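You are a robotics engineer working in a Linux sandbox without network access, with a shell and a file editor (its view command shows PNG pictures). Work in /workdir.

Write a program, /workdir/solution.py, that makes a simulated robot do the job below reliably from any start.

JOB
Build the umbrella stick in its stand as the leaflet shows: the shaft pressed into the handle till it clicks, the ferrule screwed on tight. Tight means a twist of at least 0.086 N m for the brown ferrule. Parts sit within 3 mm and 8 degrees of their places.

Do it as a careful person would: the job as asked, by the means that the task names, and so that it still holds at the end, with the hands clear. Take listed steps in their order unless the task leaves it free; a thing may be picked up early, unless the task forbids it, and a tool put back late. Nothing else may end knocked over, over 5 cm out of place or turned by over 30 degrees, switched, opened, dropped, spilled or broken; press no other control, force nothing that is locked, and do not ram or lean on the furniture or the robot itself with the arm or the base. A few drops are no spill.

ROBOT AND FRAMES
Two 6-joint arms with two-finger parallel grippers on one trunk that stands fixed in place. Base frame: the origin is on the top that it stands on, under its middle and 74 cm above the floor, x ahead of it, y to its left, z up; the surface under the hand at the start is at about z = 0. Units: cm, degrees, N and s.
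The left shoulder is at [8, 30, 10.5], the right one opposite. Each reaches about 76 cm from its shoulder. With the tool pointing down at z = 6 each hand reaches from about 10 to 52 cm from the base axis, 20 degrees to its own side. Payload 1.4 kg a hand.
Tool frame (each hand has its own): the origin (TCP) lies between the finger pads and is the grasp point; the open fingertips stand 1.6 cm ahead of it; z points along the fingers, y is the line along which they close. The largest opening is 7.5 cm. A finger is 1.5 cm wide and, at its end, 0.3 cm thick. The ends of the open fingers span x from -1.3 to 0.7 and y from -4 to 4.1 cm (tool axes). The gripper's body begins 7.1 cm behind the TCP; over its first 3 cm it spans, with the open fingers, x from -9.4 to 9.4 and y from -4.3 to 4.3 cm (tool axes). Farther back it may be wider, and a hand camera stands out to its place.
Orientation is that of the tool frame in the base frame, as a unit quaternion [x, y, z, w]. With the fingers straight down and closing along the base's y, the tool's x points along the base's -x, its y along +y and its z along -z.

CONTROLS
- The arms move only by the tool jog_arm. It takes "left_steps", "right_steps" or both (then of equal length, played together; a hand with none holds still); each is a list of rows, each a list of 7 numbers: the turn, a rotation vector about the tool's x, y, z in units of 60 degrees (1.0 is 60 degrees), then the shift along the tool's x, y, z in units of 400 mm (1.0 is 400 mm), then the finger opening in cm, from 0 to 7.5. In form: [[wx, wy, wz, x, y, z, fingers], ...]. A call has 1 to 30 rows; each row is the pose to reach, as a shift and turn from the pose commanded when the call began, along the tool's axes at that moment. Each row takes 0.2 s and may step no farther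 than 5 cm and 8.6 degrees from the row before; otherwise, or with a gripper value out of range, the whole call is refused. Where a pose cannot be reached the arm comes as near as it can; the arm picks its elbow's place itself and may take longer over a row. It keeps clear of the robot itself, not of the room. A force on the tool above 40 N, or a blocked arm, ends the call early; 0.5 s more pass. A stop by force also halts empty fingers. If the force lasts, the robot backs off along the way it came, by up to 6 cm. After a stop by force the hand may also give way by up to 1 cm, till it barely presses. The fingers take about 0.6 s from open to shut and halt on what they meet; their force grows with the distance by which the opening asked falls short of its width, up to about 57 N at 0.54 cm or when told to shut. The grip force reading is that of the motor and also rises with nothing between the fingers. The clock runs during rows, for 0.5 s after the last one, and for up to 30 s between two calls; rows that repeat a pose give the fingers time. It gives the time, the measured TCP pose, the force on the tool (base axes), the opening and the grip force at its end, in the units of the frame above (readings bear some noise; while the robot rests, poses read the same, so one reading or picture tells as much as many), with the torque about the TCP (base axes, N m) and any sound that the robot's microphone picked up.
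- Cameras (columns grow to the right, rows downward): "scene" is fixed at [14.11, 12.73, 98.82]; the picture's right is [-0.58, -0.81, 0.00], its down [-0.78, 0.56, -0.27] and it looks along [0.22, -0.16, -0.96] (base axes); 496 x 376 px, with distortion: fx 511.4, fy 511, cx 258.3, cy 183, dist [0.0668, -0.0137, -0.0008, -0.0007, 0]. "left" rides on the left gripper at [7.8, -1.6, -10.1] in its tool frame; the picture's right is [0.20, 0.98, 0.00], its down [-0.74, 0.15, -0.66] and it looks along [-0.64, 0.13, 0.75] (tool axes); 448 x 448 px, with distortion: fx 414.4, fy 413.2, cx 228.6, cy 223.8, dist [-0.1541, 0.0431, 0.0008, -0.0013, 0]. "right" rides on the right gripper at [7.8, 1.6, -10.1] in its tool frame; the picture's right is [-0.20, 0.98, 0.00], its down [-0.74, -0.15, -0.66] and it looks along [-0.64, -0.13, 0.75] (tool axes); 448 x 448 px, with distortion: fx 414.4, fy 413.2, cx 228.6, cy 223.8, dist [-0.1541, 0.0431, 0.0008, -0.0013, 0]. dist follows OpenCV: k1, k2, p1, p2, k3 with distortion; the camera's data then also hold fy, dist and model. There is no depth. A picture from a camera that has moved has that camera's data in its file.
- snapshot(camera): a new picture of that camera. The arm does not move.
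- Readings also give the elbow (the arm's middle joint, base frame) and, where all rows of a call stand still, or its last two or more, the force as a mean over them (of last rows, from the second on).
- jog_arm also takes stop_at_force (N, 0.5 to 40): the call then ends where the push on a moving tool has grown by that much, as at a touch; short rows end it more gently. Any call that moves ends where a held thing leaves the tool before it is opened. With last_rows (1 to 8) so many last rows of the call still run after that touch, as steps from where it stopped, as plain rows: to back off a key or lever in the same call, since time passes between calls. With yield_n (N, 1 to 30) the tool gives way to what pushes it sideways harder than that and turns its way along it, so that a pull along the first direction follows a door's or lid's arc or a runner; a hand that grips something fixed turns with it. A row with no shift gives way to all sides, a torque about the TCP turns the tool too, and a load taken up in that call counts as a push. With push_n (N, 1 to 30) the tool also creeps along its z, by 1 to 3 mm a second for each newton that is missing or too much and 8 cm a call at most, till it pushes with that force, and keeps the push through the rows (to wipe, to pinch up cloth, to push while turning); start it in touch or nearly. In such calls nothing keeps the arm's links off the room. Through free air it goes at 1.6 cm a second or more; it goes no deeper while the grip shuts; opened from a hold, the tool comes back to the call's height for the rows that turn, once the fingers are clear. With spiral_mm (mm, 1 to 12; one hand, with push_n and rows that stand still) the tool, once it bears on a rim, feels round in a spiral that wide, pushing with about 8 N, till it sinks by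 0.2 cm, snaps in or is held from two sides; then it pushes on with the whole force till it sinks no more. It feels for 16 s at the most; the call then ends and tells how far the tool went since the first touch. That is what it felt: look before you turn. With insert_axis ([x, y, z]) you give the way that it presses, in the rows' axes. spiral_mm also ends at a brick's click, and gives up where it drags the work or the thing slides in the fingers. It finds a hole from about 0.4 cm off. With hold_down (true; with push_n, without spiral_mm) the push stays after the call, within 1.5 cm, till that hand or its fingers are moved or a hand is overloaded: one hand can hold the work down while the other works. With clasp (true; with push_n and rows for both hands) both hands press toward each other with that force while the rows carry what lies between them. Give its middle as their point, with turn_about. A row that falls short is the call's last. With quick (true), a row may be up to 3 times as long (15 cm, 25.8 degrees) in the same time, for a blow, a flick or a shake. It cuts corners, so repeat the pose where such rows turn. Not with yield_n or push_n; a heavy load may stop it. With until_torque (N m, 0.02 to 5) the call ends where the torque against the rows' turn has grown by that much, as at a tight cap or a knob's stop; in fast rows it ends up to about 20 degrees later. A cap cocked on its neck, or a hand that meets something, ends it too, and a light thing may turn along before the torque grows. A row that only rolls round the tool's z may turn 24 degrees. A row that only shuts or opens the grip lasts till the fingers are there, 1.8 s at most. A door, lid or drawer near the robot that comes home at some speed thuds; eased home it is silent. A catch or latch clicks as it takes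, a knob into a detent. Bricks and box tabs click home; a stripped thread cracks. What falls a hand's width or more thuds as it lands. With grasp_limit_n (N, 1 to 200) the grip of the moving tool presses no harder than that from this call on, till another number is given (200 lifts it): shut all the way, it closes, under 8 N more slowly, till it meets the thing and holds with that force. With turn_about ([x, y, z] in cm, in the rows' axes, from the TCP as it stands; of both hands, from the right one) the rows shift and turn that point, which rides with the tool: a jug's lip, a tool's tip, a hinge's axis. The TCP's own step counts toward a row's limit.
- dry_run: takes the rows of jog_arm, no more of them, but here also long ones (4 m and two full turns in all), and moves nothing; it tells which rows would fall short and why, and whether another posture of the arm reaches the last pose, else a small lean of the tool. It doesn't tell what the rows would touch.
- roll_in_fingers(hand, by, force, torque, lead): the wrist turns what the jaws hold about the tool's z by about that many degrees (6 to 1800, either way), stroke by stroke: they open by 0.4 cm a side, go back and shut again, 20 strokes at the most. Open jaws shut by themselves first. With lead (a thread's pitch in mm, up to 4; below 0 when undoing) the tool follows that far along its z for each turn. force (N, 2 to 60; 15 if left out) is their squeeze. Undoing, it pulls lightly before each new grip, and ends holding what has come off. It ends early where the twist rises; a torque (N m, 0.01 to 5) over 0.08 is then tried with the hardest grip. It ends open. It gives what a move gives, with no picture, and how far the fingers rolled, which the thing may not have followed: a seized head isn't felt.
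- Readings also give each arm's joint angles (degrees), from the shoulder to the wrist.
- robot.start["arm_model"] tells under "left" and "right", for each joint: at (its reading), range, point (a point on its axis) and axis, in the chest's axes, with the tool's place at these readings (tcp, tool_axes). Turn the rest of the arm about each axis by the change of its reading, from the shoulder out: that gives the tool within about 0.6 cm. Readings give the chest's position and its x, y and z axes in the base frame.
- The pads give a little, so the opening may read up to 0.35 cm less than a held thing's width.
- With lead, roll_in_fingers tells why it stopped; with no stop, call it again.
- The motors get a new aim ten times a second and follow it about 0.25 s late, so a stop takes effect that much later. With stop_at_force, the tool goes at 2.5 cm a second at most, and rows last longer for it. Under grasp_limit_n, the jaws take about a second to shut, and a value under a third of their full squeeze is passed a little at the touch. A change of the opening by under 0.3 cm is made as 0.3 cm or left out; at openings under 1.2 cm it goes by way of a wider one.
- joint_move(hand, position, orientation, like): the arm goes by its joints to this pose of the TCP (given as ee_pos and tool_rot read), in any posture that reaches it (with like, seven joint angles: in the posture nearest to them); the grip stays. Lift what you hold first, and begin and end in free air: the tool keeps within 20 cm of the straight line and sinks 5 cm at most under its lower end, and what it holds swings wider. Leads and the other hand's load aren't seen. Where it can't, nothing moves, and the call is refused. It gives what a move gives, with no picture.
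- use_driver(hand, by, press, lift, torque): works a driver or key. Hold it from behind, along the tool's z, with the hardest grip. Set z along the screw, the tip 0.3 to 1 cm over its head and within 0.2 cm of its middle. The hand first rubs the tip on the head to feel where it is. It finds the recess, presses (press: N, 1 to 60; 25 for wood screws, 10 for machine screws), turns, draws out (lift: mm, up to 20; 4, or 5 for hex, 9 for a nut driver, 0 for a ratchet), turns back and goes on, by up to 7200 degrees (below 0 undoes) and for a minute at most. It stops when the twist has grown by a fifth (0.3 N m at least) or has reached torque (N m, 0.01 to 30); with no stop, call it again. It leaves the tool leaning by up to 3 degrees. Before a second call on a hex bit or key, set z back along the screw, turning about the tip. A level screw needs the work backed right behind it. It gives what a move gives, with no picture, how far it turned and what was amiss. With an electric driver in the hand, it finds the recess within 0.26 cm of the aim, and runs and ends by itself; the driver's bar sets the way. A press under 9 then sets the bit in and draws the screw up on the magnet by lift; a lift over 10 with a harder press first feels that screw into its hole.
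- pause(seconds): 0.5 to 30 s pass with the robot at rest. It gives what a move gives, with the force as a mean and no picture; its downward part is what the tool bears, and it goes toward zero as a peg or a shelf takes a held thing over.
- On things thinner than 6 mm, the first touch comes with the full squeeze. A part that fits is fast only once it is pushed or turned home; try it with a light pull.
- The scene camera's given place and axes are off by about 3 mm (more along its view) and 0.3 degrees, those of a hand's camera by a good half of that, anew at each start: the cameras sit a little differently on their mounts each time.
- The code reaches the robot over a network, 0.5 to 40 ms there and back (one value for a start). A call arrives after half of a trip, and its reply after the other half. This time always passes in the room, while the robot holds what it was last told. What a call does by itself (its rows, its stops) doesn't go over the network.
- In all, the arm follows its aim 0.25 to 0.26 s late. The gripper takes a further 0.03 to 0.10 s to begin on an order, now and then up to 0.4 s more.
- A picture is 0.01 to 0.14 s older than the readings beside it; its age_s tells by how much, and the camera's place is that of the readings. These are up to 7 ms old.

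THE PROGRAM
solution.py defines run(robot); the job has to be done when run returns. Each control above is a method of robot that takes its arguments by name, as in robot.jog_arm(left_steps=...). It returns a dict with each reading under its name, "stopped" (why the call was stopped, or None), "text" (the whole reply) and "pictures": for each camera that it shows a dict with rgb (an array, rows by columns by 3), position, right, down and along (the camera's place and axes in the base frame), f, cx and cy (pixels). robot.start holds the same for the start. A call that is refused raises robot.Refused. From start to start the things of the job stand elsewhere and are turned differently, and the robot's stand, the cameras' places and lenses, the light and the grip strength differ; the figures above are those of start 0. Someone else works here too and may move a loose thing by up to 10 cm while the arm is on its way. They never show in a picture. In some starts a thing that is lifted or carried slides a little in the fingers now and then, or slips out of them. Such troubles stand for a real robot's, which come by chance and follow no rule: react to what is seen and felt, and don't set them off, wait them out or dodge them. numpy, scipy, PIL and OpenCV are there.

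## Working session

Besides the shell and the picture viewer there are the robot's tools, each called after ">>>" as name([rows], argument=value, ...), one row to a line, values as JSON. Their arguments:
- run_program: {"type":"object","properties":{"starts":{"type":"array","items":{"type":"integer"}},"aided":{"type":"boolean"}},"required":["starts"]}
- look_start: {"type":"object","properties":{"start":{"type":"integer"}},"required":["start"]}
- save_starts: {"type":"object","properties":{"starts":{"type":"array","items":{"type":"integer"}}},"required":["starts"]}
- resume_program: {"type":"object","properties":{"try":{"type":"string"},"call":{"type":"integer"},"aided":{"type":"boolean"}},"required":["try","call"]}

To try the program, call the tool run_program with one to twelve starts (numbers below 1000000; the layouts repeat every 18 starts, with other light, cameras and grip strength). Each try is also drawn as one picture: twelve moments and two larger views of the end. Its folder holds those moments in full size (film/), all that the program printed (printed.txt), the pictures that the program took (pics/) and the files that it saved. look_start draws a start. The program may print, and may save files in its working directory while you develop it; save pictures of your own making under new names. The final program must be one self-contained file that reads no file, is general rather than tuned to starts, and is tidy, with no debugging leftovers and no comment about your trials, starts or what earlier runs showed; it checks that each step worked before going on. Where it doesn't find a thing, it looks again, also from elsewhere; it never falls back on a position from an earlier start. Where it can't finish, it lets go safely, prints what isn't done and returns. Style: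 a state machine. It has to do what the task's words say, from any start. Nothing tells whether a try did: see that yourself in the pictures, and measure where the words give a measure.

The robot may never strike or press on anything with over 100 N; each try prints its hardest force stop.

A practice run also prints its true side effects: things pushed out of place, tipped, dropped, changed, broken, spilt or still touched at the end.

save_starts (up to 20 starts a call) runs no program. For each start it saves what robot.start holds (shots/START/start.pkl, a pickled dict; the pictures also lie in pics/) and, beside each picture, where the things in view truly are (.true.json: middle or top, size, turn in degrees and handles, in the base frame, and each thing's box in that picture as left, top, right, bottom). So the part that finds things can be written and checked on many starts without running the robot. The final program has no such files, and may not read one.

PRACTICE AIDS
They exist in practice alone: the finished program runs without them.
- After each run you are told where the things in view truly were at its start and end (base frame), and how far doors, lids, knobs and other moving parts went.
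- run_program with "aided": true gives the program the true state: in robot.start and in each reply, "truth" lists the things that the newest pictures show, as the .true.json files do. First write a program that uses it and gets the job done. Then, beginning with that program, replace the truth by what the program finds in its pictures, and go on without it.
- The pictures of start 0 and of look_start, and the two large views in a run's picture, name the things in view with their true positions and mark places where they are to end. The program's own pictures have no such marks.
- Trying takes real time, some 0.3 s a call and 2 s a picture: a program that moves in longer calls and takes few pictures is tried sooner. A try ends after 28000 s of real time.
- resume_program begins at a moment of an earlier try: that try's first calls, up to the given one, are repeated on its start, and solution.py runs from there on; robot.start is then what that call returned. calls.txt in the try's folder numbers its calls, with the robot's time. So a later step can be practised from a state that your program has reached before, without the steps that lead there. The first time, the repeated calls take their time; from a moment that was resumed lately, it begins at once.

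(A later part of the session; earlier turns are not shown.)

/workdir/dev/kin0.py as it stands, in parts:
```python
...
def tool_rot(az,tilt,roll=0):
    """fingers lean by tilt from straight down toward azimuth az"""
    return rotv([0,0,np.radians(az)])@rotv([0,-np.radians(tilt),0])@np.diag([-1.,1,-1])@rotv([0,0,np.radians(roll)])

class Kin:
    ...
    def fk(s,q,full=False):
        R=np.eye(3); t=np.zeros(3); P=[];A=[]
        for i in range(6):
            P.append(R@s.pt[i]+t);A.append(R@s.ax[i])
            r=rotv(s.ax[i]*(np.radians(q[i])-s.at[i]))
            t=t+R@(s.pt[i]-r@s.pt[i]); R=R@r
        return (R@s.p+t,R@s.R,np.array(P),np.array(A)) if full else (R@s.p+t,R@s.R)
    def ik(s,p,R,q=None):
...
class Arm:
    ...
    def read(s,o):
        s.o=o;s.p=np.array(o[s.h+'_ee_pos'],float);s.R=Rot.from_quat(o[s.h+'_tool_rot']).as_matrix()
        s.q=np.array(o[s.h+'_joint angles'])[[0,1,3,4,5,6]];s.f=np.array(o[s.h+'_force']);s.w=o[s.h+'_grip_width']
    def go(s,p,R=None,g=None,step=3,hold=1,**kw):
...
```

View /workdir/v/a.png

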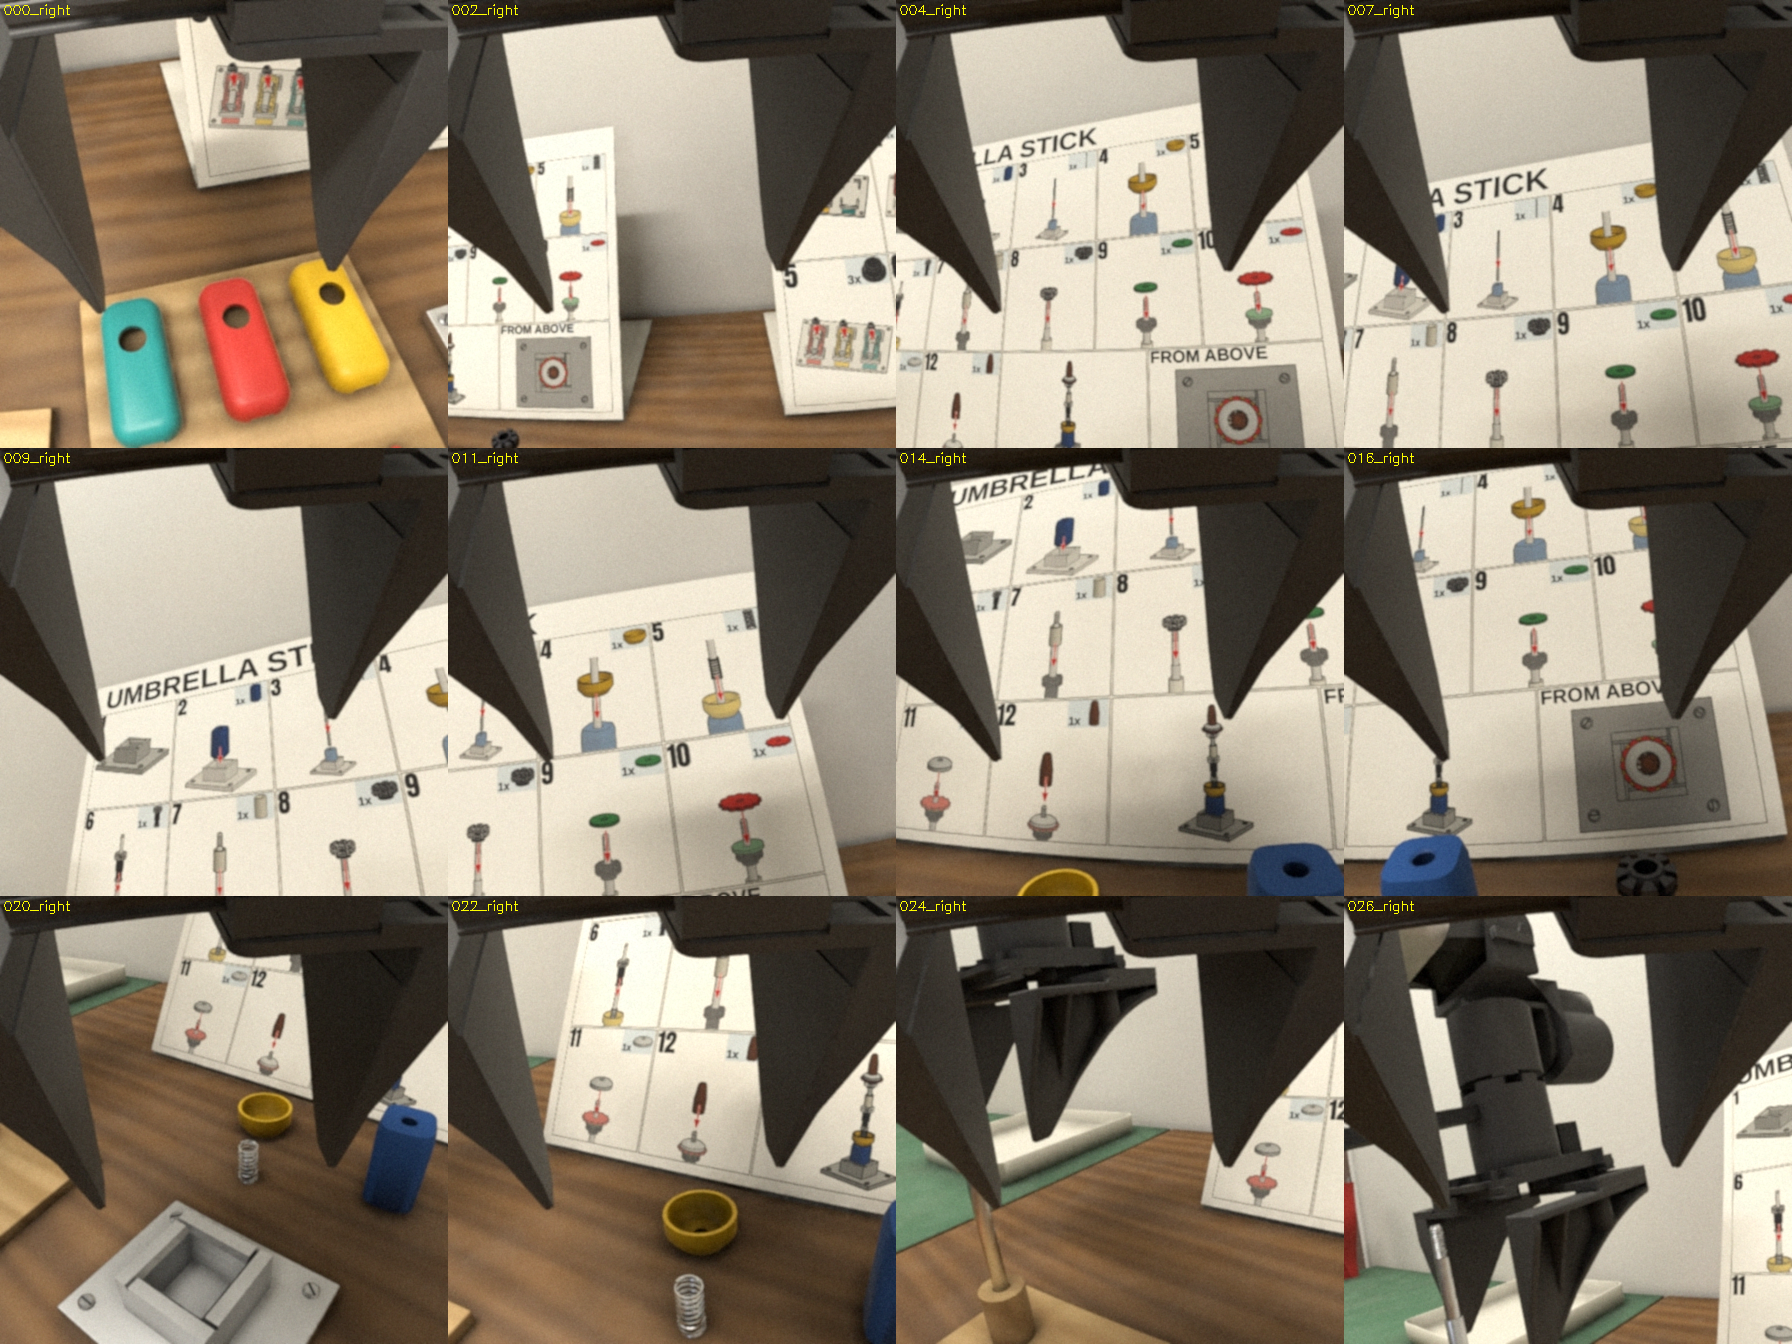

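View /workdir/runs/003_start1/film.png

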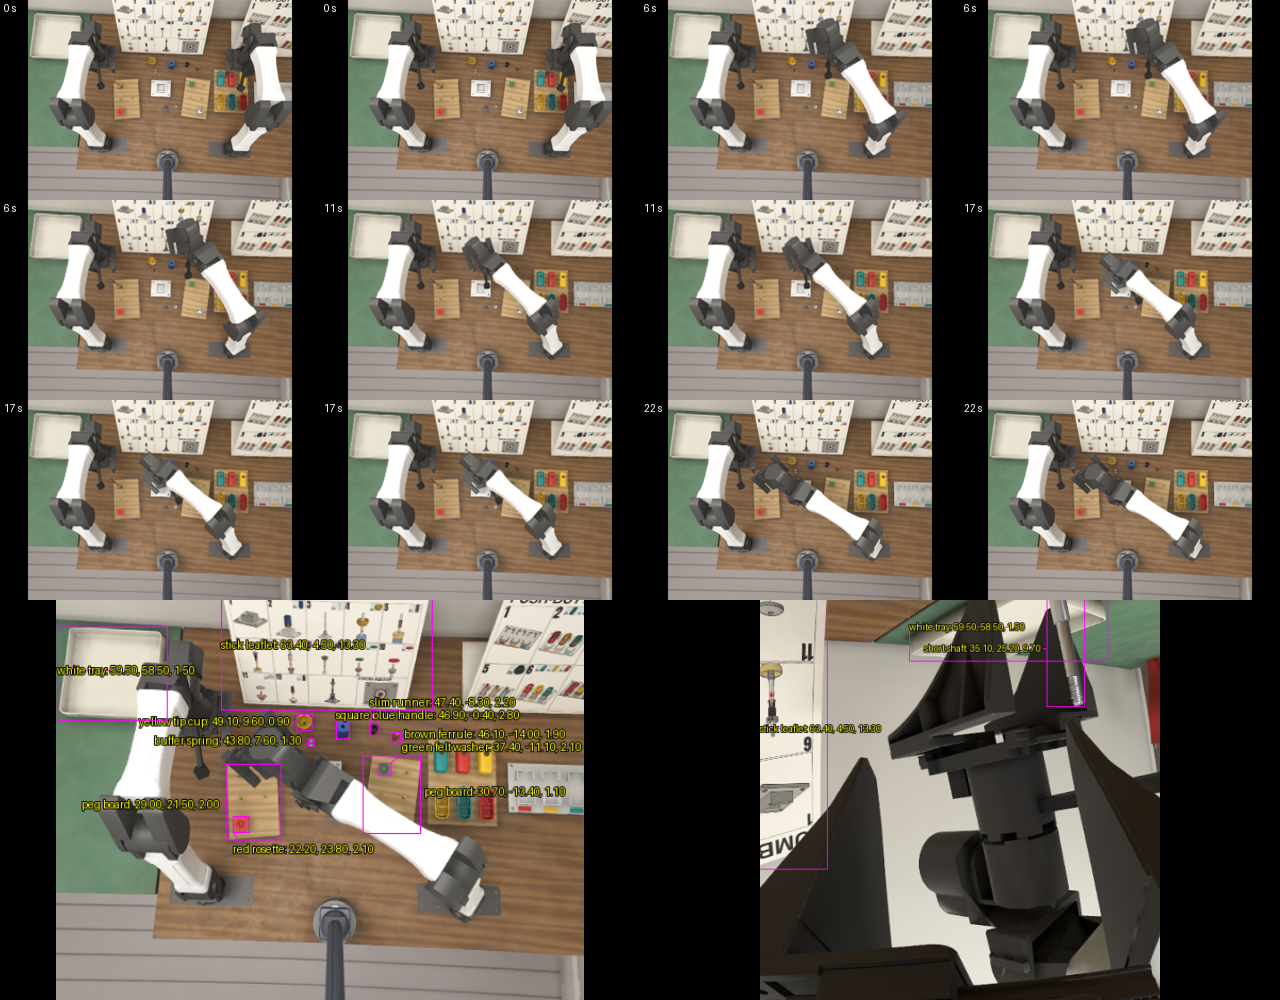

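```bash
cd /workdir; cat > dev/t2.py <<'EOF'
import pickle
def run(robot):
    np.set_printoptions(precision=2,suppress=True)
    log=[]
    for hand,az in (('right',48),('left',-42)):
        a=Arm(robot,hand);sg=1 if hand=='left' else -1
        if hand=='left': a.go([36,33,24],tool_rot(0,35))
        p=np.array([33,2*sg,24.]);R=tool_rot(az,40)
        o=robot.joint_move(hand=hand,position=list(p),orientation=list(Rot.from_matrix(R).as_quat()));a.read(o);a.cp=p;a.cR=R
        print(o['text'])
        q0=a.kin.ik(p,R)
        def to(q,tag,hold=0):
            p,R=a.kin.fk(q);o=a.go(p,R,hold=hold)
            log.append((hand,tag,q.copy(),a.q.copy(),a.p.copy(),a.R.copy(),a.f.copy(),np.array(o[hand+'_torque']),o['t']))
        to(q0,'0')
        for k in range(3): to(q0,'rest',5)
        for j in range(6):
            amp=2.4 if j<3 else 4.8
            for d in list(np.arange(1,9))+list(np.arange(7,-9,-1))+list(np.arange(-7,1)):
                q=q0.copy();q[j]+=d*amp/8;to(q,j)
        a.go([30,30*sg,24],tool_rot(0,35))
    pickle.dump(log,open('log.pkl','wb'))
EOF
cat dev/kin0.py dev/t2.py > solution.py
```

```text
(no output)
```

>>> run_program(starts=[1])

```text
start 1: the program ran to its end; ended at 300 s after 397 calls; force stops 0; side effects: none; picture: runs/004_start1/film.png
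truly, at the start (base frame, cm): square blue handle middle [46.9, -0.4, 2.8], turned 97.0 degrees; yellow tip cup middle [49.1, 9.6, 0.9], turned -48.0 degrees; buffer spring middle [43.8, 7.6, 1.3], turned 91.0 degrees; slim runner middle [47.4, -8.3, 2.2], turned 112.0 degrees; white stop sleeve middle [25.6, -3.3, 1.1], turned 94.0 degrees; top notch middle [25.1, 1.6, 0.7], turned 119.0 degrees; green felt washer middle [37.4, -11.1, 2.1], turned -96.0 degrees; red rosette middle [22.2, 23.8, 2.1], turned -84.0 degrees; silver top cap middle [23.9, -15.7, 2.3], turned -96.0 degrees; short shaft middle [35.1, 25.2, 9.7], turned -84.0 degrees; brown ferrule middle [46.1, -14.0, 1.9], turned -28.0 degrees; red upper shell middle [40.8, -31.0, 1.8], turned -90.0 degrees; teal upper shell middle [40.8, -25.5, 1.8], turned -90.0 degrees; yellow upper shell middle [40.8, -36.5, 1.8], turned -90.0 degrees; shell board middle [35.0, -31.0, 0.5], turned -90.0 degrees; teal lower shell middle [29.6, -31.0, 1.7], turned -90.0 degrees
truly, at the end (base frame, cm): square blue handle middle [46.9, -0.4, 2.8], turned 97.0 degrees; yellow tip cup middle [49.1, 9.6, 0.9], turned -48.0 degrees; buffer spring middle [43.8, 7.6, 1.3], turned 91.0 degrees; slim runner middle [47.4, -8.3, 2.2], turned 112.0 degrees; white stop sleeve middle [25.6, -3.3, 1.1], turned 94.0 degrees; top notch middle [25.1, 1.6, 0.7], turned 119.0 degrees; green felt washer middle [37.4, -11.1, 2.1], turned -96.0 degrees; red rosette middle [22.2, 23.8, 2.1], turned -84.0 degrees; silver top cap middle [23.9, -15.7, 2.3], turned -96.0 degrees; short shaft middle [35.1, 25.2, 9.7], turned -84.0 degrees; brown ferrule middle [46.1, -14.0, 1.9], turned -28.0 degrees; teal lower shell middle [29.6, -31.0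, 1.7], turned -90.0 degrees; yellow lower shell middle [29.6, -25.5, 1.7], turned -90.0 degrees; red lower shell middle [29.6, -36.5, 1.7], turned -90.0 degrees; shell board middle [35.0, -31.0, 0.5], turned -90.0 degrees; red upper shell middle [40.8, -31.0, 1.8], turned -90.0 degrees
t: 1.3
left_ee_pos: [39.72, 30.01, 11.9]
left_tool_rot: [0.006, 1.0, 0.003, 0.002]
left_force: [-0.1, -0.5, -0.3]
left_torque: [0.01, 0.01, 0.0]
left_grip_width: 7.51
left_grip_force: 0.0
left_joint angles: [0.3, 24.2, 0.0, 76.5, 79.1, 90.4, -0.4]
left_elbow: [18.78, 29.89, 34.59]
right_ee_pos: [32.72, -2.1, 24.35]
right_tool_rot: [-0.378, 0.862, 0.143, 0.307]
right_force: [1.0, 2.0, 2.8]
right_torque: [-0.03, 0.06, -0.02]
right_grip_width: 7.51
right_grip_force: 0.0
right_joint angles: [45.6, 2.4, 0.0, 81.0, 57.1, 88.1, -1.1]
right_elbow: [8.2, -27.79, 36.91]
chest position: [0.01, 0.01, 10.51]
chest axes: [[1.0, 0.0, 0.0], [0.0, 1.0, 0.0], [0.0, 0.0, 1.0]]
t: 152.0
left_ee_pos: [32.2, 2.34, 23.52]
left_tool_rot: [0.349, 0.877, -0.126, 0.306]
left_force: [-1.5, 2.1, -2.4]
left_torque: [0.05, 0.07, -0.07]
left_grip_width: 7.51
left_grip_force: 0.0
left_joint angles: [47.0, 1.4, 0.0, 83.5, 56.4, 91.9, 3.0]
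left_elbow: [7.81, 28.11, 36.91]
right_ee_pos: [30.33, -30.07, 24.42]
right_tool_rot: [0.004, 0.951, -0.004, 0.309]
right_force: [1.6, 1.6, 1.3]
right_torque: [0.0, -0.04, -0.04]
right_grip_width: 7.51
right_grip_force: 0.0
right_joint angles: [0.2, -23.5, 0.0, 99.5, 68.0, 90.6, 0.4]
right_elbow: [-2.49, -29.99, 34.71]
chest position: [0.01, 0.01, 10.51]
chest axes: [[1.0, 0.0, 0.0], [0.0, 1.0, 0.0], [0.0, 0.0, 1.0]]
```

>>> save_starts(starts=[25,31,32,43,49,50,1004,2013])

```text
shots/25: start.pkl, pics/000_scene.true.json, pics/000_right.true.json, pics/000_left.true.json
shots/31: start.pkl, pics/000_scene.true.json, pics/000_right.true.json, pics/000_left.true.json
shots/32: start.pkl, pics/000_scene.true.json, pics/000_right.true.json, pics/000_left.true.json
shots/43: start.pkl, pics/000_scene.true.json, pics/000_right.true.json, pics/000_left.true.json
shots/49: start.pkl, pics/000_scene.true.json, pics/000_right.true.json, pics/000_left.true.json
shots/50: start.pkl, pics/000_scene.true.json, pics/000_right.true.json, pics/000_left.true.json
shots/1004: start.pkl, pics/000_scene.true.json, pics/000_right.true.json, pics/000_left.true.json
shots/2013: start.pkl, pics/000_scene.true.json, pics/000_right.true.json, pics/000_left.true.json
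```

```bash
cd /workdir; cat > dev/plot.py <<'EOF'
import cv2,numpy as np
COL=[(255,0,0),(0,0,255),(0,150,0),(0,150,200),(200,0,200),(150,150,0),(0,0,0)]
def panel(series,title='',w=380,h=260,lines=True):
    im=np.full((h,w,3),255,np.uint8)
    X=np.concatenate([np.asarray(s[0],float) for s in series]);Y=np.concatenate([np.asarray(s[1],float) for s in series])
    x0,x1,y0,y1=X.min(),X.max()+1e-9,Y.min(),Y.max()+1e-9
    f=lambda x,y:(int(45+(x-x0)/(x1-x0)*(w-55)),int(h-20-(y-y0)/(y1-y0)*(h-40)))
    for v in np.linspace(y0,y1,5): cv2.line(im,f(x0,v),f(x1,v),(225,225,225));cv2.putText(im,'%.2f'%v,(0,f(x0,v)[1]+4),0,0.35,(0,0,0))
    for v in np.linspace(x0,x1,5): cv2.line(im,f(v,y0),f(v,y1),(225,225,225));cv2.putText(im,'%.1f'%v,(f(v,y0)[0]-12,h-5),0,0.35,(0,0,0))
    for s,c in zip(series,COL*5):
        P=[f(x,y) for x,y in zip(*s)]
        for p in P: cv2.circle(im,p,2,c,-1)
        if lines: cv2.polylines(im,[np.array(P)],False,c,1)
    cv2.putText(im,title,(50,12),0,0.45,(0,0,0));return im
def grid(ims,cols,out):
    while len(ims)%cols: ims.append(np.zeros_like(ims[0]))
    cv2.imwrite(out,np.vstack([np.hstack(ims[i:i+cols]) for i in range(0,len(ims),cols)]))
EOF
python3 -c "
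import sys;sys.path.insert(0,'dev')
from plot import *;import pickle,json
np.set_printoptions(precision=2,suppress=True,linewidth=150)
log=pickle.load(open('runs/004_start1/log.pkl','rb'));ims=[]
for h in ('right','left'):
    for l in log:
        if l[0]==h and l[1] in('0','rest'): print(l[2]-l[3],l[4],l[6])
    for j in range(6):
        L=[l for l in log if l[0]==h and l[1]==j];c=np.array([l[2][j] for l in L]);m=np.array([l[3][j] for l in L]);c0=c[-1]
        ims.append(panel([(c-c0,m-c0),(c-c0,c-c0)],f'{h} j{j+1}'))
grid(ims,3,'v/a.png')
for s in (7,25,43,13,31,49,14,32,50,1004,2013):
    print(s,s%18,[(t['name'][-6:],t['centre'],t['tilt']) for t in json.load(open(f'shots/{s}/pics/000_scene.true.json'))['things'] if t['name'][-5:] in('andle','unner','notch')])
"
```

```text
[-0.02 -0.06  0.88 -0.9   0.35 -0.56] [32.81 -1.97 24.3 ] [1.3 2.  2.2]
[-0.02 -0.06  0.88 -0.9   0.35 -0.56] [32.81 -1.98 24.29] [1.  1.6 3.4]
[-0.02 -0.06  0.78 -0.9   0.35 -0.56] [32.81 -1.98 24.27] [1.3 1.3 2.6]
[-0.02 -0.06  0.78 -0.9   0.35 -0.56] [32.81 -1.99 24.26] [1.6 1.9 2. ]
[-0.12  0.9  -1.4  -0.5   0.5   0.42] [32.35  2.41 23.58] [-1.3  1.8 -2.8]
[-0.12  0.9  -1.4  -0.5   0.5   0.42] [32.36  2.4  23.6 ] [-2.2  1.6 -2.7]
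[-0.12  0.9  -1.4  -0.5   0.5   0.42] [32.37  2.39 23.62] [-0.9  2.1 -2.6]
[-0.12  0.9  -1.3  -0.5   0.5   0.42] [32.38  2.38 23.63] [-2.4  2.6 -1.5]
7 7 [('handle', [34.9, 15.6, 2.4], 90), ('runner', [49.2, -19.3, 2.2], 0), (' notch', [29.9, 7.5, 0.8], 13)]
25 7 [('handle', [34.9, 15.6, 2.4], 90), ('runner', [49.2, -19.3, 2.2], 0), (' notch', [29.9, 7.5, 0.8], 13)]
43 7 [('handle', [34.9, 15.6, 2.4], 90), ('runner', [49.2, -19.3, 2.2], 0), (' notch', [29.9, 7.5, 0.8], 13)]
13 13 [('handle', [29.4, 27.5, 2.8], 0), ('runner', [23.6, -5.7, 1.0], 83), (' notch', [38.1, 24.1, 0.7], 0)]
31 13 [('handle', [29.4, 27.5, 2.8], 0), ('runner', [23.6, -5.7, 1.0], 83), (' notch', [38.1, 24.1, 0.7], 0)]
49 13 [('handle', [29.4, 27.5, 2.8], 0), ('runner', [23.6, -5.7, 1.0], 83), (' notch', [38.1, 24.1, 0.7], 0)]
14 14 [('handle', [43.9, 2.5, 2.8], 0), ('runner', [18.1, 2.6, 2.2], 0), (' notch', [30.3, 9.7, 1.0], 50)]
32 14 [('handle', [43.9, 2.5, 2.8], 0), ('runner', [18.1, 2.6, 2.2], 0), (' notch', [30.3, 9.7, 1.0], 50)]
50 14 [('handle', [43.9, 2.5, 2.8], 0), ('runner', [18.1, 2.6, 2.2], 0), (' notch', [30.3, 9.7, 1.0], 50)]
1004 14 [('handle', [43.9, 2.5, 2.8], 0), ('runner', [18.1, 2.6, 2.2], 0), (' notch', [30.3, 9.7, 1.0], 50)]
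2013 15 [('handle', [32.3, 29.9, 2.8], 0), ('runner', [36.4, 3.9, 2.2], 0), (' notch', [38.7, -1.7, 0.7], 0)]
```

View /workdir/v/a.png

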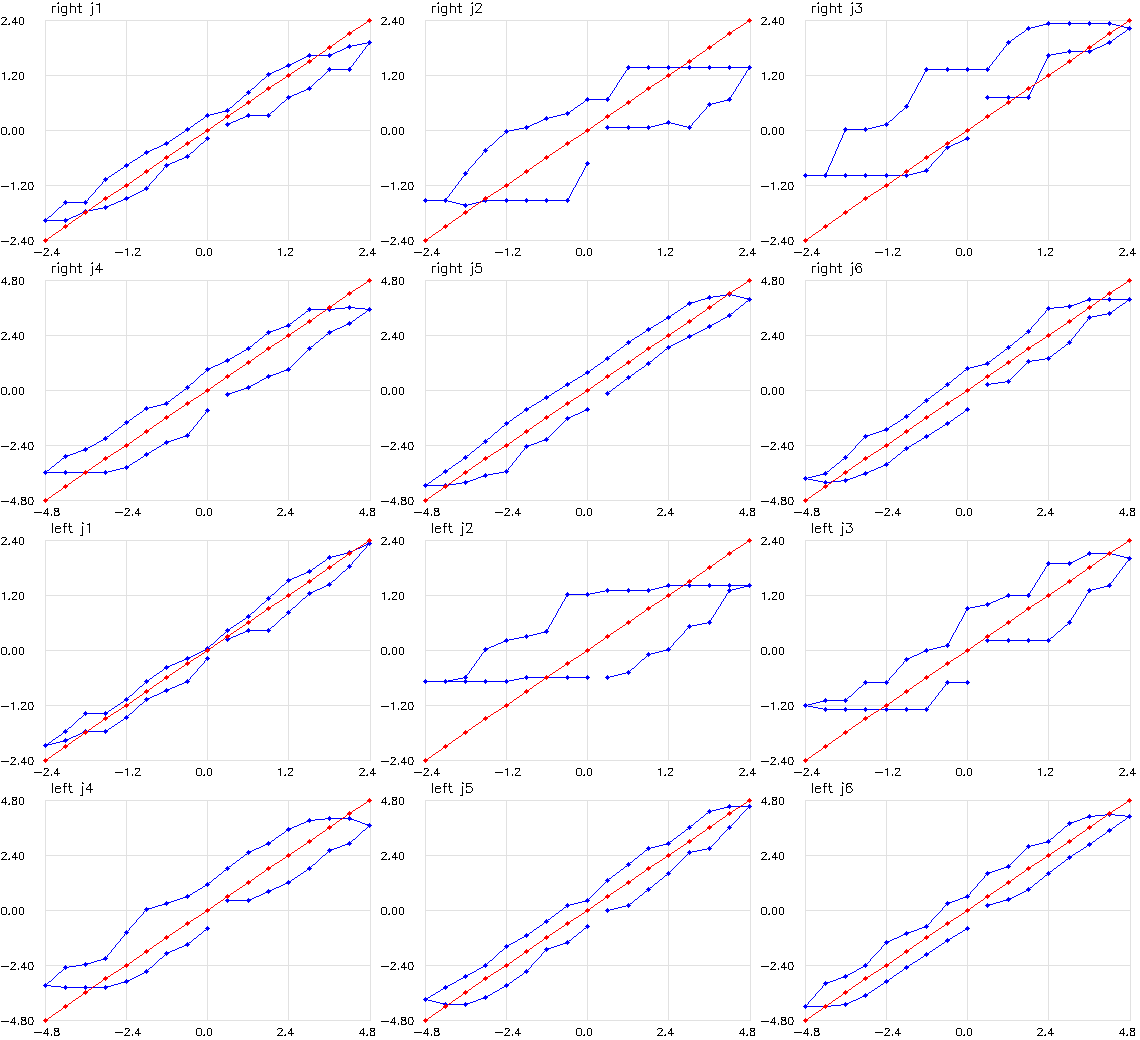

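```bash
cd /workdir; cat > dev/kin1.py <<'EOF'
import numpy as np, cv2, time, pickle
from scipy.spatial.transform import Rotation as Rot
rad,deg=np.radians,np.degrees
def unit(v):
    v=np.asarray(v,float); return v/np.linalg.norm(v)
def rotv(v): return cv2.Rodrigues(np.asarray(v,float).reshape(3))[0]
def logr(R): return Rot.from_matrix(R).as_rotvec()
def rx(a): c,s=np.cos(rad(a)),np.sin(rad(a)); return np.array([[1,0,0],[0,c,-s],[0,s,c]])
def ry(a): c,s=np.cos(rad(a)),np.sin(rad(a)); return np.array([[c,0,s],[0,1,0],[-s,0,c]])
def rz(a): c,s=np.cos(rad(a)),np.sin(rad(a)); return np.array([[c,-s,0],[s,c,0],[0,0,1]])
def tool_rot(az,tilt,roll=0): return rz(az)@ry(180-tilt)@rz(roll)
LO=np.array([-148,-88,2,-88,2,-118.]);HI=np.array([173,118,175,88,178,118.])
class Kin:
    def __init__(s,hand):
        s.sg=1 if hand=='right' else -1; s.base=np.array([6,-30.*s.sg,10.5])
        s.d=np.array([2,26.4,-6,24.5,7.4,4.4,16.62])
    def fk(s,q,full=False):
        d=s.d;R1=rz(s.sg*q[0]);R2=R1@ry(q[1]);R3=R2@ry(q[2]);R4=R3@ry(q[3]);R5=R4@rx(s.sg*(q[4]-90));R=R5@rz(s.sg*q[5])
        p2=s.base+R1[:,0]*d[0];p3=p2+R2[:,2]*d[1];p4=p3+R3@[d[2],0,d[3]];p5=p4+R4[:,2]*d[4];p=p5+R@[d[5],0,d[6]]
        if not full: return p,R
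        return p,R,np.array([s.base,p2,p3,p4,p5,p5]),np.array([s.sg*R1[:,2],R1[:,1],R1[:,1],R1[:,1],s.sg*R4[:,0],s.sg*R[:,2]])
    def jac(s,q):
        p,R,P,A=s.fk(q,True);return rad(np.cross(A,p-P).T),A.T
    def ik(s,p,R,q=None):
        d=s.d;w=np.asarray(p)-R@[d[5],0,d[6]]-s.base
        a1=deg(np.arctan2(w[1],w[0]));M=rz(-a1)@R
        a5=deg(np.arcsin(-M[1,2]));pit=deg(np.arctan2(M[0,2],M[2,2]));a6=deg(np.arctan2(M[1,0],M[1,1]))
        if pit<-30: pit+=360
        x=np.hypot(w[0],w[1])-d[0]-d[4]*np.sin(rad(pit));z=w[2]-d[4]*np.cos(rad(pit))
        l2=np.hypot(d[2],d[3]);c=(x*x+z*z-d[1]**2-l2**2)/(2*d[1]*l2)
        if abs(c)>1: return None
        e=np.arccos(c);a2=deg(np.arctan2(x,z)-np.arctan2(l2*np.sin(e),d[1]+l2*c));a3=deg(e-np.arctan2(d[2],d[3]))
        return np.array([s.sg*a1,a2,a3,pit-a2-a3,90+s.sg*a5,s.sg*a6])
    def margin(s,q): return -99 if q is None else min((q-LO).min(),(HI-q).min())
    def fuse(s,q,p,R):
        p0,R0=s.fk(q);Jp,Jr=s.jac(q)
        A=np.vstack([np.eye(6)/0.035,Jp/0.008,Jr/0.04]);b=np.r_[np.zeros(6),(p-p0)/0.008,deg(logr(R@R0.T))/0.04]
        return q+np.linalg.lstsq(A,b,rcond=None)[0]
class Arm:
    def __init__(s,robot,hand):
        s.r=robot;s.h=hand;s.kin=Kin(hand);s.read(robot.start);s.cp=s.p.copy();s.cR=s.R.copy();s.g=7.5;s.qc=s.q.copy()
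    def read(s,o):
        s.o=o;s.p=np.array(o[s.h+'_ee_pos'],float);s.R=Rot.from_quat(o[s.h+'_tool_rot']).as_matrix()
        s.qr=np.array(o[s.h+'_joint angles'])[[0,1,3,4,5,6]];s.q=s.kin.fuse(s.qr,s.p,s.R);s.f=np.array(o[s.h+'_force']);s.w=o[s.h+'_grip_width']
    def jm(s,p,R):
        p=np.array(p,float);o=s.r.joint_move(hand=s.h,position=list(p),orientation=list(Rot.from_matrix(R).as_quat()));s.read(o);s.cp=p;s.cR=R;s.qc=s.kin.ik(p,R);return o
    def rows(s,poses):
        rows=[[float(x) for x in list(deg(logr(s.cR.T@R))/60)+list(s.cR.T@(p-s.cp)/40)+[s.g]] for p,R in poses]
        s.cp,s.cR=poses[-1];s.qc=s.kin.ik(s.cp,s.cR);return rows
    def play(s,qs,**kw):
        o=s.r.jog_arm(**{s.h+'_steps':s.rows([s.kin.fk(q) for q in qs])},**kw);s.read(o);return o
    def go(s,p,R=None,g=None,step=3,hold=1,**kw):
        p=np.array(p,float);R=s.cR if R is None else R; s.g=s.g if g is None else g
        while True:
            d=p-s.cp;w=logr(s.cR.T@R)
            n=max(1,int(np.ceil(max(np.linalg.norm(d)/step,deg(np.linalg.norm(w))/7))))
            m=min(n,30-hold)
            P=[(s.cp+d*k/n,s.cR@rotv(w*k/n)) for k in range(1,m+1)];P+=P[-1:]*hold
            o=s.r.jog_arm(**{s.h+'_steps':s.rows(P)},**kw);s.read(o)
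            if m==n or o['stopped']: return o
EOF
cat > dev/t3.py <<'EOF'
def run(robot):
    log=[]
    A=[Arm(robot,'right'),Arm(robot,'left')]
    A[0].jm([44,-12,23],tool_rot(25,38));A[1].go([36,33,24],tool_rot(0,35));A[1].jm([44,12,23],tool_rot(-25,38))
    def play(f,tag):
        q0=[a.q.copy() for a in A];qs=[f(a) for a in A]
        o=robot.jog_arm(**{a.h+'_steps':a.rows([a.kin.fk(q) for q in Q]) for a,Q in zip(A,qs)})
        for a,Q,q in zip(A,qs,q0):
            a.read(o);log.append((a.h,tag,np.array(Q),q,a.q.copy(),a.qr.copy(),a.p.copy(),a.R.copy(),a.f.copy(),o['t']))
    for js in ([0,3],[1,4],[2,5]):
        m=np.zeros(6);m[js]=1
        play(lambda a:[a.q+m*.6],('pre',js))
        for k in range(18): play(lambda a:[a.qc+m*0.1],('ramp',js))
        for sg in (-1,1):
            for amp in [.4,.6,.8,1,1.2,1.4,1.6,1.8,2,2.2,2.5]:
                play(lambda a:[a.q+sg*m*amp*np.array([.5,1,1,1,1,1]),a.q],('pulse',js))
    pickle.dump(log,open('log.pkl','wb'))
EOF
cat dev/kin1.py dev/t3.py > solution.py
python3 -c "
import sys;sys.path.insert(0,'dev')
from kin1 import *
from scipy.optimize import least_squares
np.set_printoptions(precision=3,suppress=True,linewidth=150)
log=pickle.load(open('runs/004_start1/log.pkl','rb'))
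for h in ('right','left'):
    k=Kin(h);L=[l for l in log if l[0]==h]
    E=np.array([np.r_[l[4]-k.fk(l[3])[0],deg(logr(l[5]@k.fk(l[3])[1].T))] for l in L]);print(E.mean(0),E.std(0))
    print(k.ik(*k.fk(L[0][3]))-L[0][3])
    E=[]
    for s in range(18):
        st=pickle.load(open(f'shots/{s}/start.pkl','rb'));m=st['arm_model'][h];q=np.array(m['at'])[[0,1,3,4,5,6]];E.append(np.array(m['tcp'])+[0,0,10.5]-k.fk(q)[0])
    print(np.mean(E,0),np.std(E,0))
"
```

```text
[ 0.006  0.007 -0.009 -0.005  0.002  0.004] [0.021 0.02  0.031 0.059 0.063 0.059]
[ 0.  0.  0. -0.  0. -0.]
[ 0.     0.    -0.008] [0.003 0.004 0.003]
[ 0.006 -0.002 -0.005 -0.006 -0.    -0.004] [0.021 0.022 0.029 0.069 0.064 0.066]
[ 0.  0. -0.  0.  0. -0.]
[-0.001  0.    -0.007] [0.003 0.003 0.003]
```

>>> run_program(starts=[2,3,6])

```text
start 2: the program ran to its end; ended at 106 s after 126 calls; force stops 0; side effects: none; picture: runs/006_start2/film.png
truly, at the start (base frame, cm): square blue handle middle [43.3, 13.5, 2.8], turned -150.0 degrees; yellow tip cup middle [46.5, 2.2, 0.9], turned 35.0 degrees; buffer spring middle [45.9, 8.2, 1.3], turned 180.0 degrees; slim runner middle [22.1, -11.7, 2.2], turned 56.0 degrees; white stop sleeve middle [50.0, -20.1, 1.1], turned 60.0 degrees; top notch middle [20.3, 15.9, 1.6], turned 35.0 degrees; green felt washer middle [41.5, -7.5, 2.1], turned -90.0 degrees; red rosette middle [20.9, 22.2, 2.1], turned -96.0 degrees; silver top cap middle [28.5, -13.5, 2.3], turned -90.0 degrees; short shaft middle [33.9, 20.9, 9.7], turned -96.0 degrees; brown ferrule middle [21.9, 4.5, 1.9], turned -13.0 degrees; red upper shell middle [40.8, -31.0, 1.8], turned -90.0 degrees; teal upper shell middle [40.8, -25.5, 1.8], turned -90.0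 degrees; yellow upper shell middle [40.8, -36.5, 1.8], turned -90.0 degrees; shell board middle [35.0, -31.0, 0.5], turned -90.0 degrees; teal lower shell middle [29.6, -31.0, 1.7], turned -90.0 degrees
truly, at the end (base frame, cm): square blue handle middle [43.3, 13.5, 2.8], turned -150.0 degrees; yellow tip cup middle [46.5, 2.2, 0.9], turned 35.0 degrees; buffer spring middle [45.9, 8.2, 1.3], turned 180.0 degrees; slim runner middle [22.1, -11.7, 2.2], turned 56.0 degrees; white stop sleeve middle [50.0, -20.1, 1.1], turned 60.0 degrees; top notch middle [20.3, 15.9, 1.6], turned 35.0 degrees; green felt washer middle [41.5, -7.5, 2.1], turned -90.0 degrees; red rosette middle [20.9, 22.2, 2.1], turned -96.0 degrees; silver top cap middle [28.5, -13.5, 2.3], turned -90.0 degrees; short shaft middle [33.9, 20.9, 9.7], turned -96.0 degrees; brown ferrule middle [21.9, 4.5, 1.9], turned -13.0 degrees; peg board middle [35.0, -10.5, 1.1], turned -90.0 degrees; peg board middle [27.1, 18.6, 2.0], turned -96.0 degrees; yellow lower shell middle [29.6, -25.5, 1.7], turned -90.0 degrees; stick leaflet middle [63.4, 4.5, 13.3], turned -90.0 degrees; shell board middle [35.0, -31.0, 0.5], turned -90.0 degrees

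start 3: the program ran to its end; ended at 111 s after 126 calls; force stops 0; side effects: none; picture: runs/006_start3/film.png
truly, at the start (base frame, cm): square blue handle middle [44.7, 22.8, 2.8], turned -80.0 degrees; yellow tip cup middle [22.8, -11.6, 1.8], turned 158.0 degrees; buffer spring middle [29.5, 23.6, 1.3], turned 160.0 degrees; slim runner middle [16.5, 4.9, 2.2], turned -10.0 degrees; white stop sleeve middle [45.0, 0.2, 1.1], turned 134.0 degrees; top notch middle [31.3, 29.2, 0.7], turned -32.0 degrees; green felt washer middle [31.7, -11.6, 2.1], turned -81.0 degrees; red rosette middle [23.3, 15.5, 2.1], turned -91.0 degrees; silver top cap middle [19.8, -19.6, 2.3], turned -81.0 degrees; short shaft middle [36.3, 15.3, 9.7], turned -91.0 degrees; brown ferrule middle [42.9, 8.7, 1.9], turned 47.0 degrees; teal upper shell middle [35.8, -30.5, 1.8], turned -90.0 degrees; red upper shell middle [35.8, -36.0, 1.8], turned -90.0 degrees; yellow upper shell middle [35.8, -41.5, 1.8], turned -90.0 degrees; shell board middle [30.0, -36.0, 0.5], turned -90.0 degrees; yellow lower shell middle [24.6, -30.5, 1.7], turned -90.0 degrees
truly, at the end (base frame, cm): square blue handle middle [44.7, 22.8, 2.8], turned -80.0 degrees; yellow tip cup middle [22.8, -11.6, 1.8], turned 158.0 degrees; buffer spring middle [29.5, 23.6, 1.3], turned 160.0 degrees; slim runner middle [16.5, 4.9, 2.2], turned -10.0 degrees; white stop sleeve middle [45.0, 0.2, 1.1], turned 134.0 degrees; top notch middle [31.3, 29.2, 0.7], turned -32.0 degrees; green felt washer middle [31.7, -11.6, 2.1], turned -81.0 degrees; red rosette middle [23.3, 15.5, 2.1], turned -91.0 degrees; silver top cap middle [19.8, -19.6, 2.3], turned -81.0 degrees; short shaft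 middle [36.3, 15.3, 9.7], turned -91.0 degrees; brown ferrule middle [42.9, 8.7, 1.9], turned 47.0 degrees; stick leaflet middle [58.4, -0.5, 13.3], turned -90.0 degrees; peg board middle [29.7, 12.4, 2.0], turned -91.0 degrees; peg board middle [25.7, -15.6, 1.1], turned -81.0 degrees; teal upper shell middle [35.8, -30.5, 1.8], turned -90.0 degrees; red upper shell middle [35.8, -36.0, 1.8], turned -90.0 degrees

start 6: the program ran to its end; ended at 109 s after 126 calls; force stops 0; side effects: none; picture: runs/006_start6/film.png
truly, at the start (base frame, cm): square blue handle middle [41.8, -1.0, 2.8], turned 168.0 degrees; yellow tip cup middle [48.0, 3.3, 0.9], turned -74.0 degrees; buffer spring middle [19.3, 16.6, 1.3], turned 97.0 degrees; slim runner middle [49.1, -16.7, 2.2], turned -132.0 degrees; white stop sleeve middle [27.5, -8.9, 1.1], turned 2.0 degrees; top notch middle [23.5, -4.6, 0.7], turned -107.0 degrees; green felt washer middle [37.8, -14.7, 2.1], turned -86.0 degrees; red rosette middle [31.4, 19.4, 2.1], turned -94.0 degrees; silver top cap middle [25.2, -21.5, 2.3], turned -86.0 degrees; short shaft middle [44.3, 18.5, 9.7], turned -94.0 degrees; brown ferrule middle [49.4, -2.3, 1.9], turned -173.0 degrees; teal upper shell middle [40.8, -30.5, 1.8], turned -90.0 degrees; red upper shell middle [40.8, -36.0, 1.8], turned -90.0 degrees; shell board middle [35.0, -36.0, 0.5], turned -90.0 degrees; yellow lower shell middle [29.6, -30.5, 1.7], turned -90.0 degrees; yellow upper shell middle [40.8, -41.5, 1.8], turned -90.0 degrees
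truly, at the end (base frame, cm): square blue handle middle [41.8, -1.0, 2.8], turned 168.0 degrees; yellow tip cup middle [48.0, 3.3, 0.9], turned -74.0 degrees; buffer spring middle [19.3, 16.6, 1.3], turned 97.0 degrees; slim runner middle [49.1, -16.7, 2.2], turned -132.0 degrees; white stop sleeve middle [27.5, -8.9, 1.1], turned 2.0 degrees; top notch middle [23.5, -4.6, 0.7], turned -107.0 degrees; green felt washer middle [37.8, -14.7, 2.1], turned -86.0 degrees; red rosette middle [31.4, 19.4, 2.1], turned -94.0 degrees; silver top cap middle [25.2, -21.5, 2.3], turned -86.0 degrees; short shaft middle [44.3, 18.5, 9.7], turned -94.0 degrees; brown ferrule middle [49.4, -2.3, 1.9], turned -173.0 degrees; peg board middle [37.7, 16.0, 2.0], turned -94.0 degrees; peg board middle [31.5, -18.1, 1.1], turned -86.0 degrees; stick leaflet middle [62.8, 3.6, 13.3], turned -90.0 degrees; teal upper shell middle [40.8, -30.5, 1.8], turned -90.0 degrees; yellow lower shell middle [29.6, -30.5, 1.7], turned -90.0 degrees
```

```bash
cd /workdir; python3 -c "
import sys;sys.path.insert(0,'dev')
from plot import *;import pickle,json
np.set_printoptions(precision=2,suppress=True,linewidth=150)
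logs=[pickle.load(open(f'runs/006_start{s}/log.pkl','rb')) for s in (2,3,6)];ims=[]
for kind in ('ramp','pulse'):
  for j in range(6):
    S=[]
    for log in logs:
      for h in ('right','left'):
        L=[l for l in log if l[0]==h and l[1][0]==kind and j in l[1][1]]
        if kind=='ramp': S.append(([l[2][0][j]-L[0][3][j] for l in L],[l[4][j]-L[0][3][j] for l in L]))
        else:
            x=np.array([l[2][0][j]-l[3][j] for l in L]);y=np.array([l[4][j]-l[3][j] for l in L]);i=np.argsort(x);S.append((x[i],y[i]))
    ims.append(panel(S,f'{kind} j{j+1}',w=450,h=280))
grid(ims,3,'v/a.png')
"
```

```text
(no output)
```

View /workdir/v/a.png

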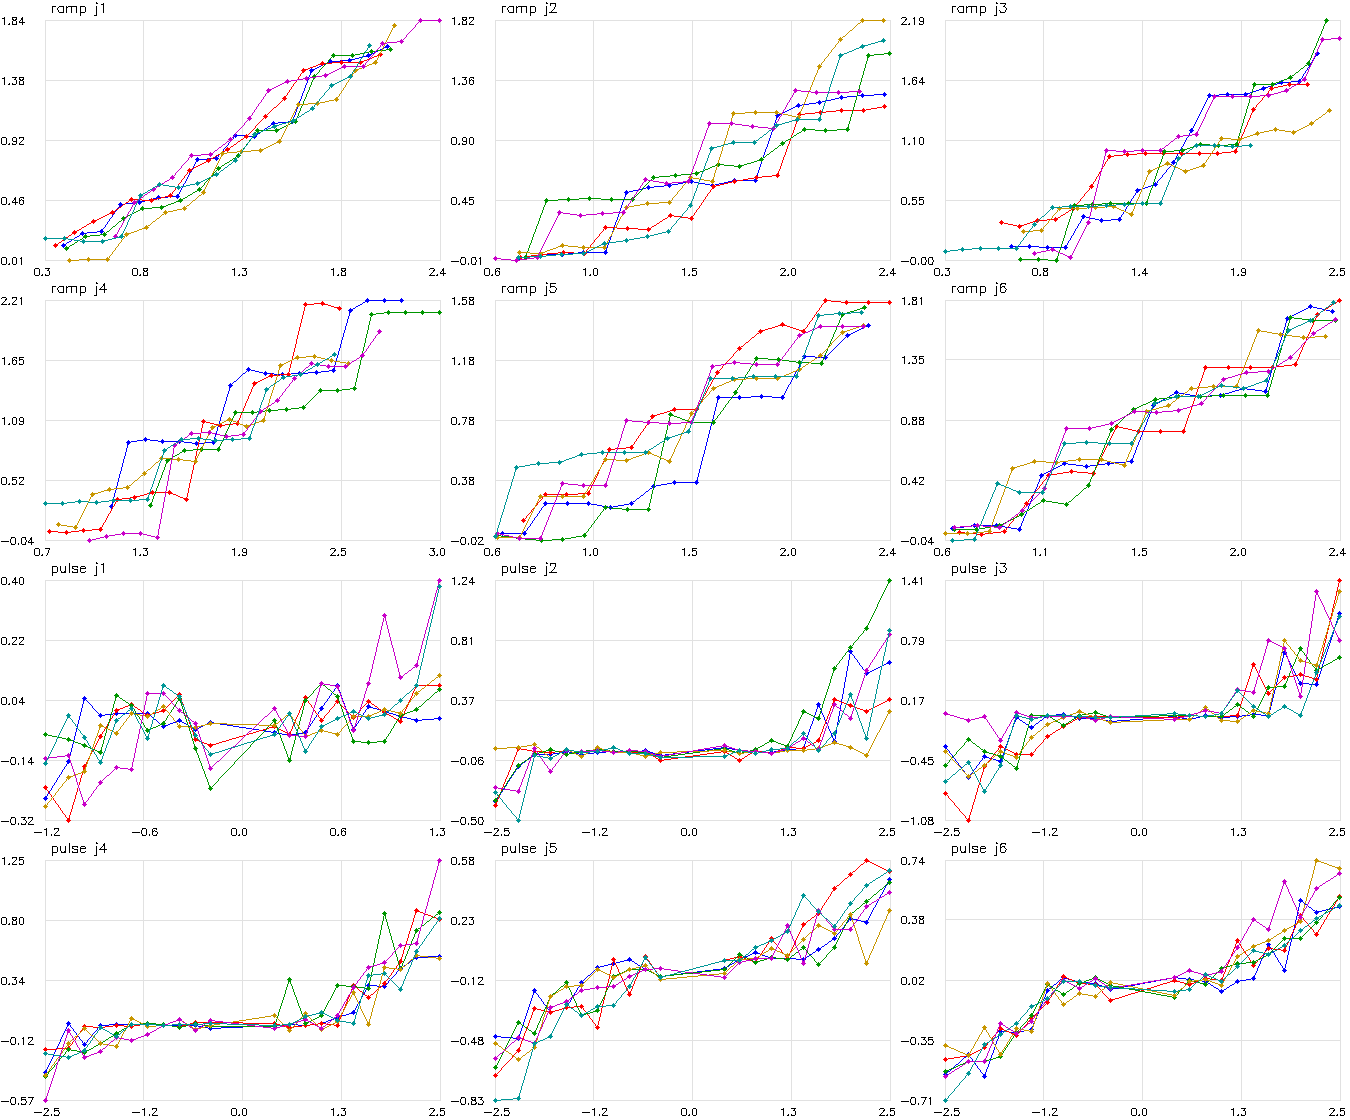

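```bash
cd /workdir; cat >> dev/kin1.py <<'EOF'
CAMP={'right':np.array([7.8,1.6,-10.1]),'left':np.array([7.8,-1.6,-10.1])}
def camax(h):
    a=unit([-.64,-.13 if h=='right' else .13,.75]);r=unit([-.2 if h=='right' else .2,.98,0]);r=unit(r-a*(r@a));return np.array([r,np.cross(a,r),a]).T
class Log:
    def __init__(s,robot): s.r=robot;s.L=[];s.start=robot.start
    def shot(s,a,tag=''):
        o=s.r.snapshot(camera=a.h);p=o['pictures'][a.h]
        s.L.append(dict(h=a.h,tag=tag,q=a.q.copy(),qc=a.qc.copy(),p=a.p.copy(),R=a.R.copy(),w=a.w,pic=p,o={k:v for k,v in a.o.items() if k not in('pictures','text')},truth=o.get('truth')))
        return p
    def save(s): pickle.dump((s.start,s.L),open('log.pkl','wb'))
EOF
cat > dev/t4.py <<'EOF'
def run(robot):
    lg=Log(robot);rng=np.random.default_rng(0)
    A=[Arm(robot,'right'),Arm(robot,'left')]
    A[1].go(A[1].p+[0,6,3]);A[1].go([34,38,22],tool_rot(10,35))
    for a in A:
        sg=a.kin.sg
        a.go([30,-30*sg,28],tool_rot(0,45))
        for g in (7.5,4,2,0):
            a.go(a.cp,g=g,hold=4);lg.shot(a,'fingers')
        a.g=7.5
        a.go([30,-8*sg,28],tool_rot(30*sg,45))
        n=0
        while n<26:
            p=np.array([rng.uniform(24,48),rng.uniform(-16,12),rng.uniform(12,26)])
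            az=rng.uniform(-35,35)+20*sg;t=rng.uniform(10,55);R=rz(az)@rx(rng.uniform(-25,25))@ry(180-t)@rz(rng.uniform(-15,15))
            q=a.kin.ik(p,R)
            if a.kin.margin(q)<4: continue
            c=p+R@CAMP[a.h];d=R@camax(a.h)[:,2]
            if d@unit(np.array([58,4.5,8])-c)<np.cos(rad(16)): continue
            if c[1]>10 and c[0]>20: continue
            qs=[a.qc+(q-a.qc)*k/14 for k in range(1,15)]
            a.play(qs+[q]);lg.shot(a,'cal');n+=1
        a.go([30,-8*sg,28],tool_rot(30*sg,45));a.go([30,-30*sg,28],tool_rot(0,45))
    # gripper seen by the other hand
    r,l=A
    r.go([30,-12,22],tool_rot(40,45))
    l.go([30,12,28],tool_rot(-30,45))
    l.go([40,2,20],tool_rot(-25,45))
    for p,az,t in (([34,-10,22],70,55),([30,-8,20],80,55),([38,-9,16],75,45),([28,-6,26],70,45),([42,-8,22],95,50)):
        r.go(p,tool_rot(az,t));l.read(r.o);lg.shot(r,'other');lg.L[-1]['ql']=l.q.copy()
    l.go(l.cp,g=1.5,hold=4);lg.shot(r,'other');lg.L[-1]['ql']=l.q.copy()
    lg.save()
EOF
cat dev/kin1.py dev/t4.py > solution.py
```

```text
(no output)
```

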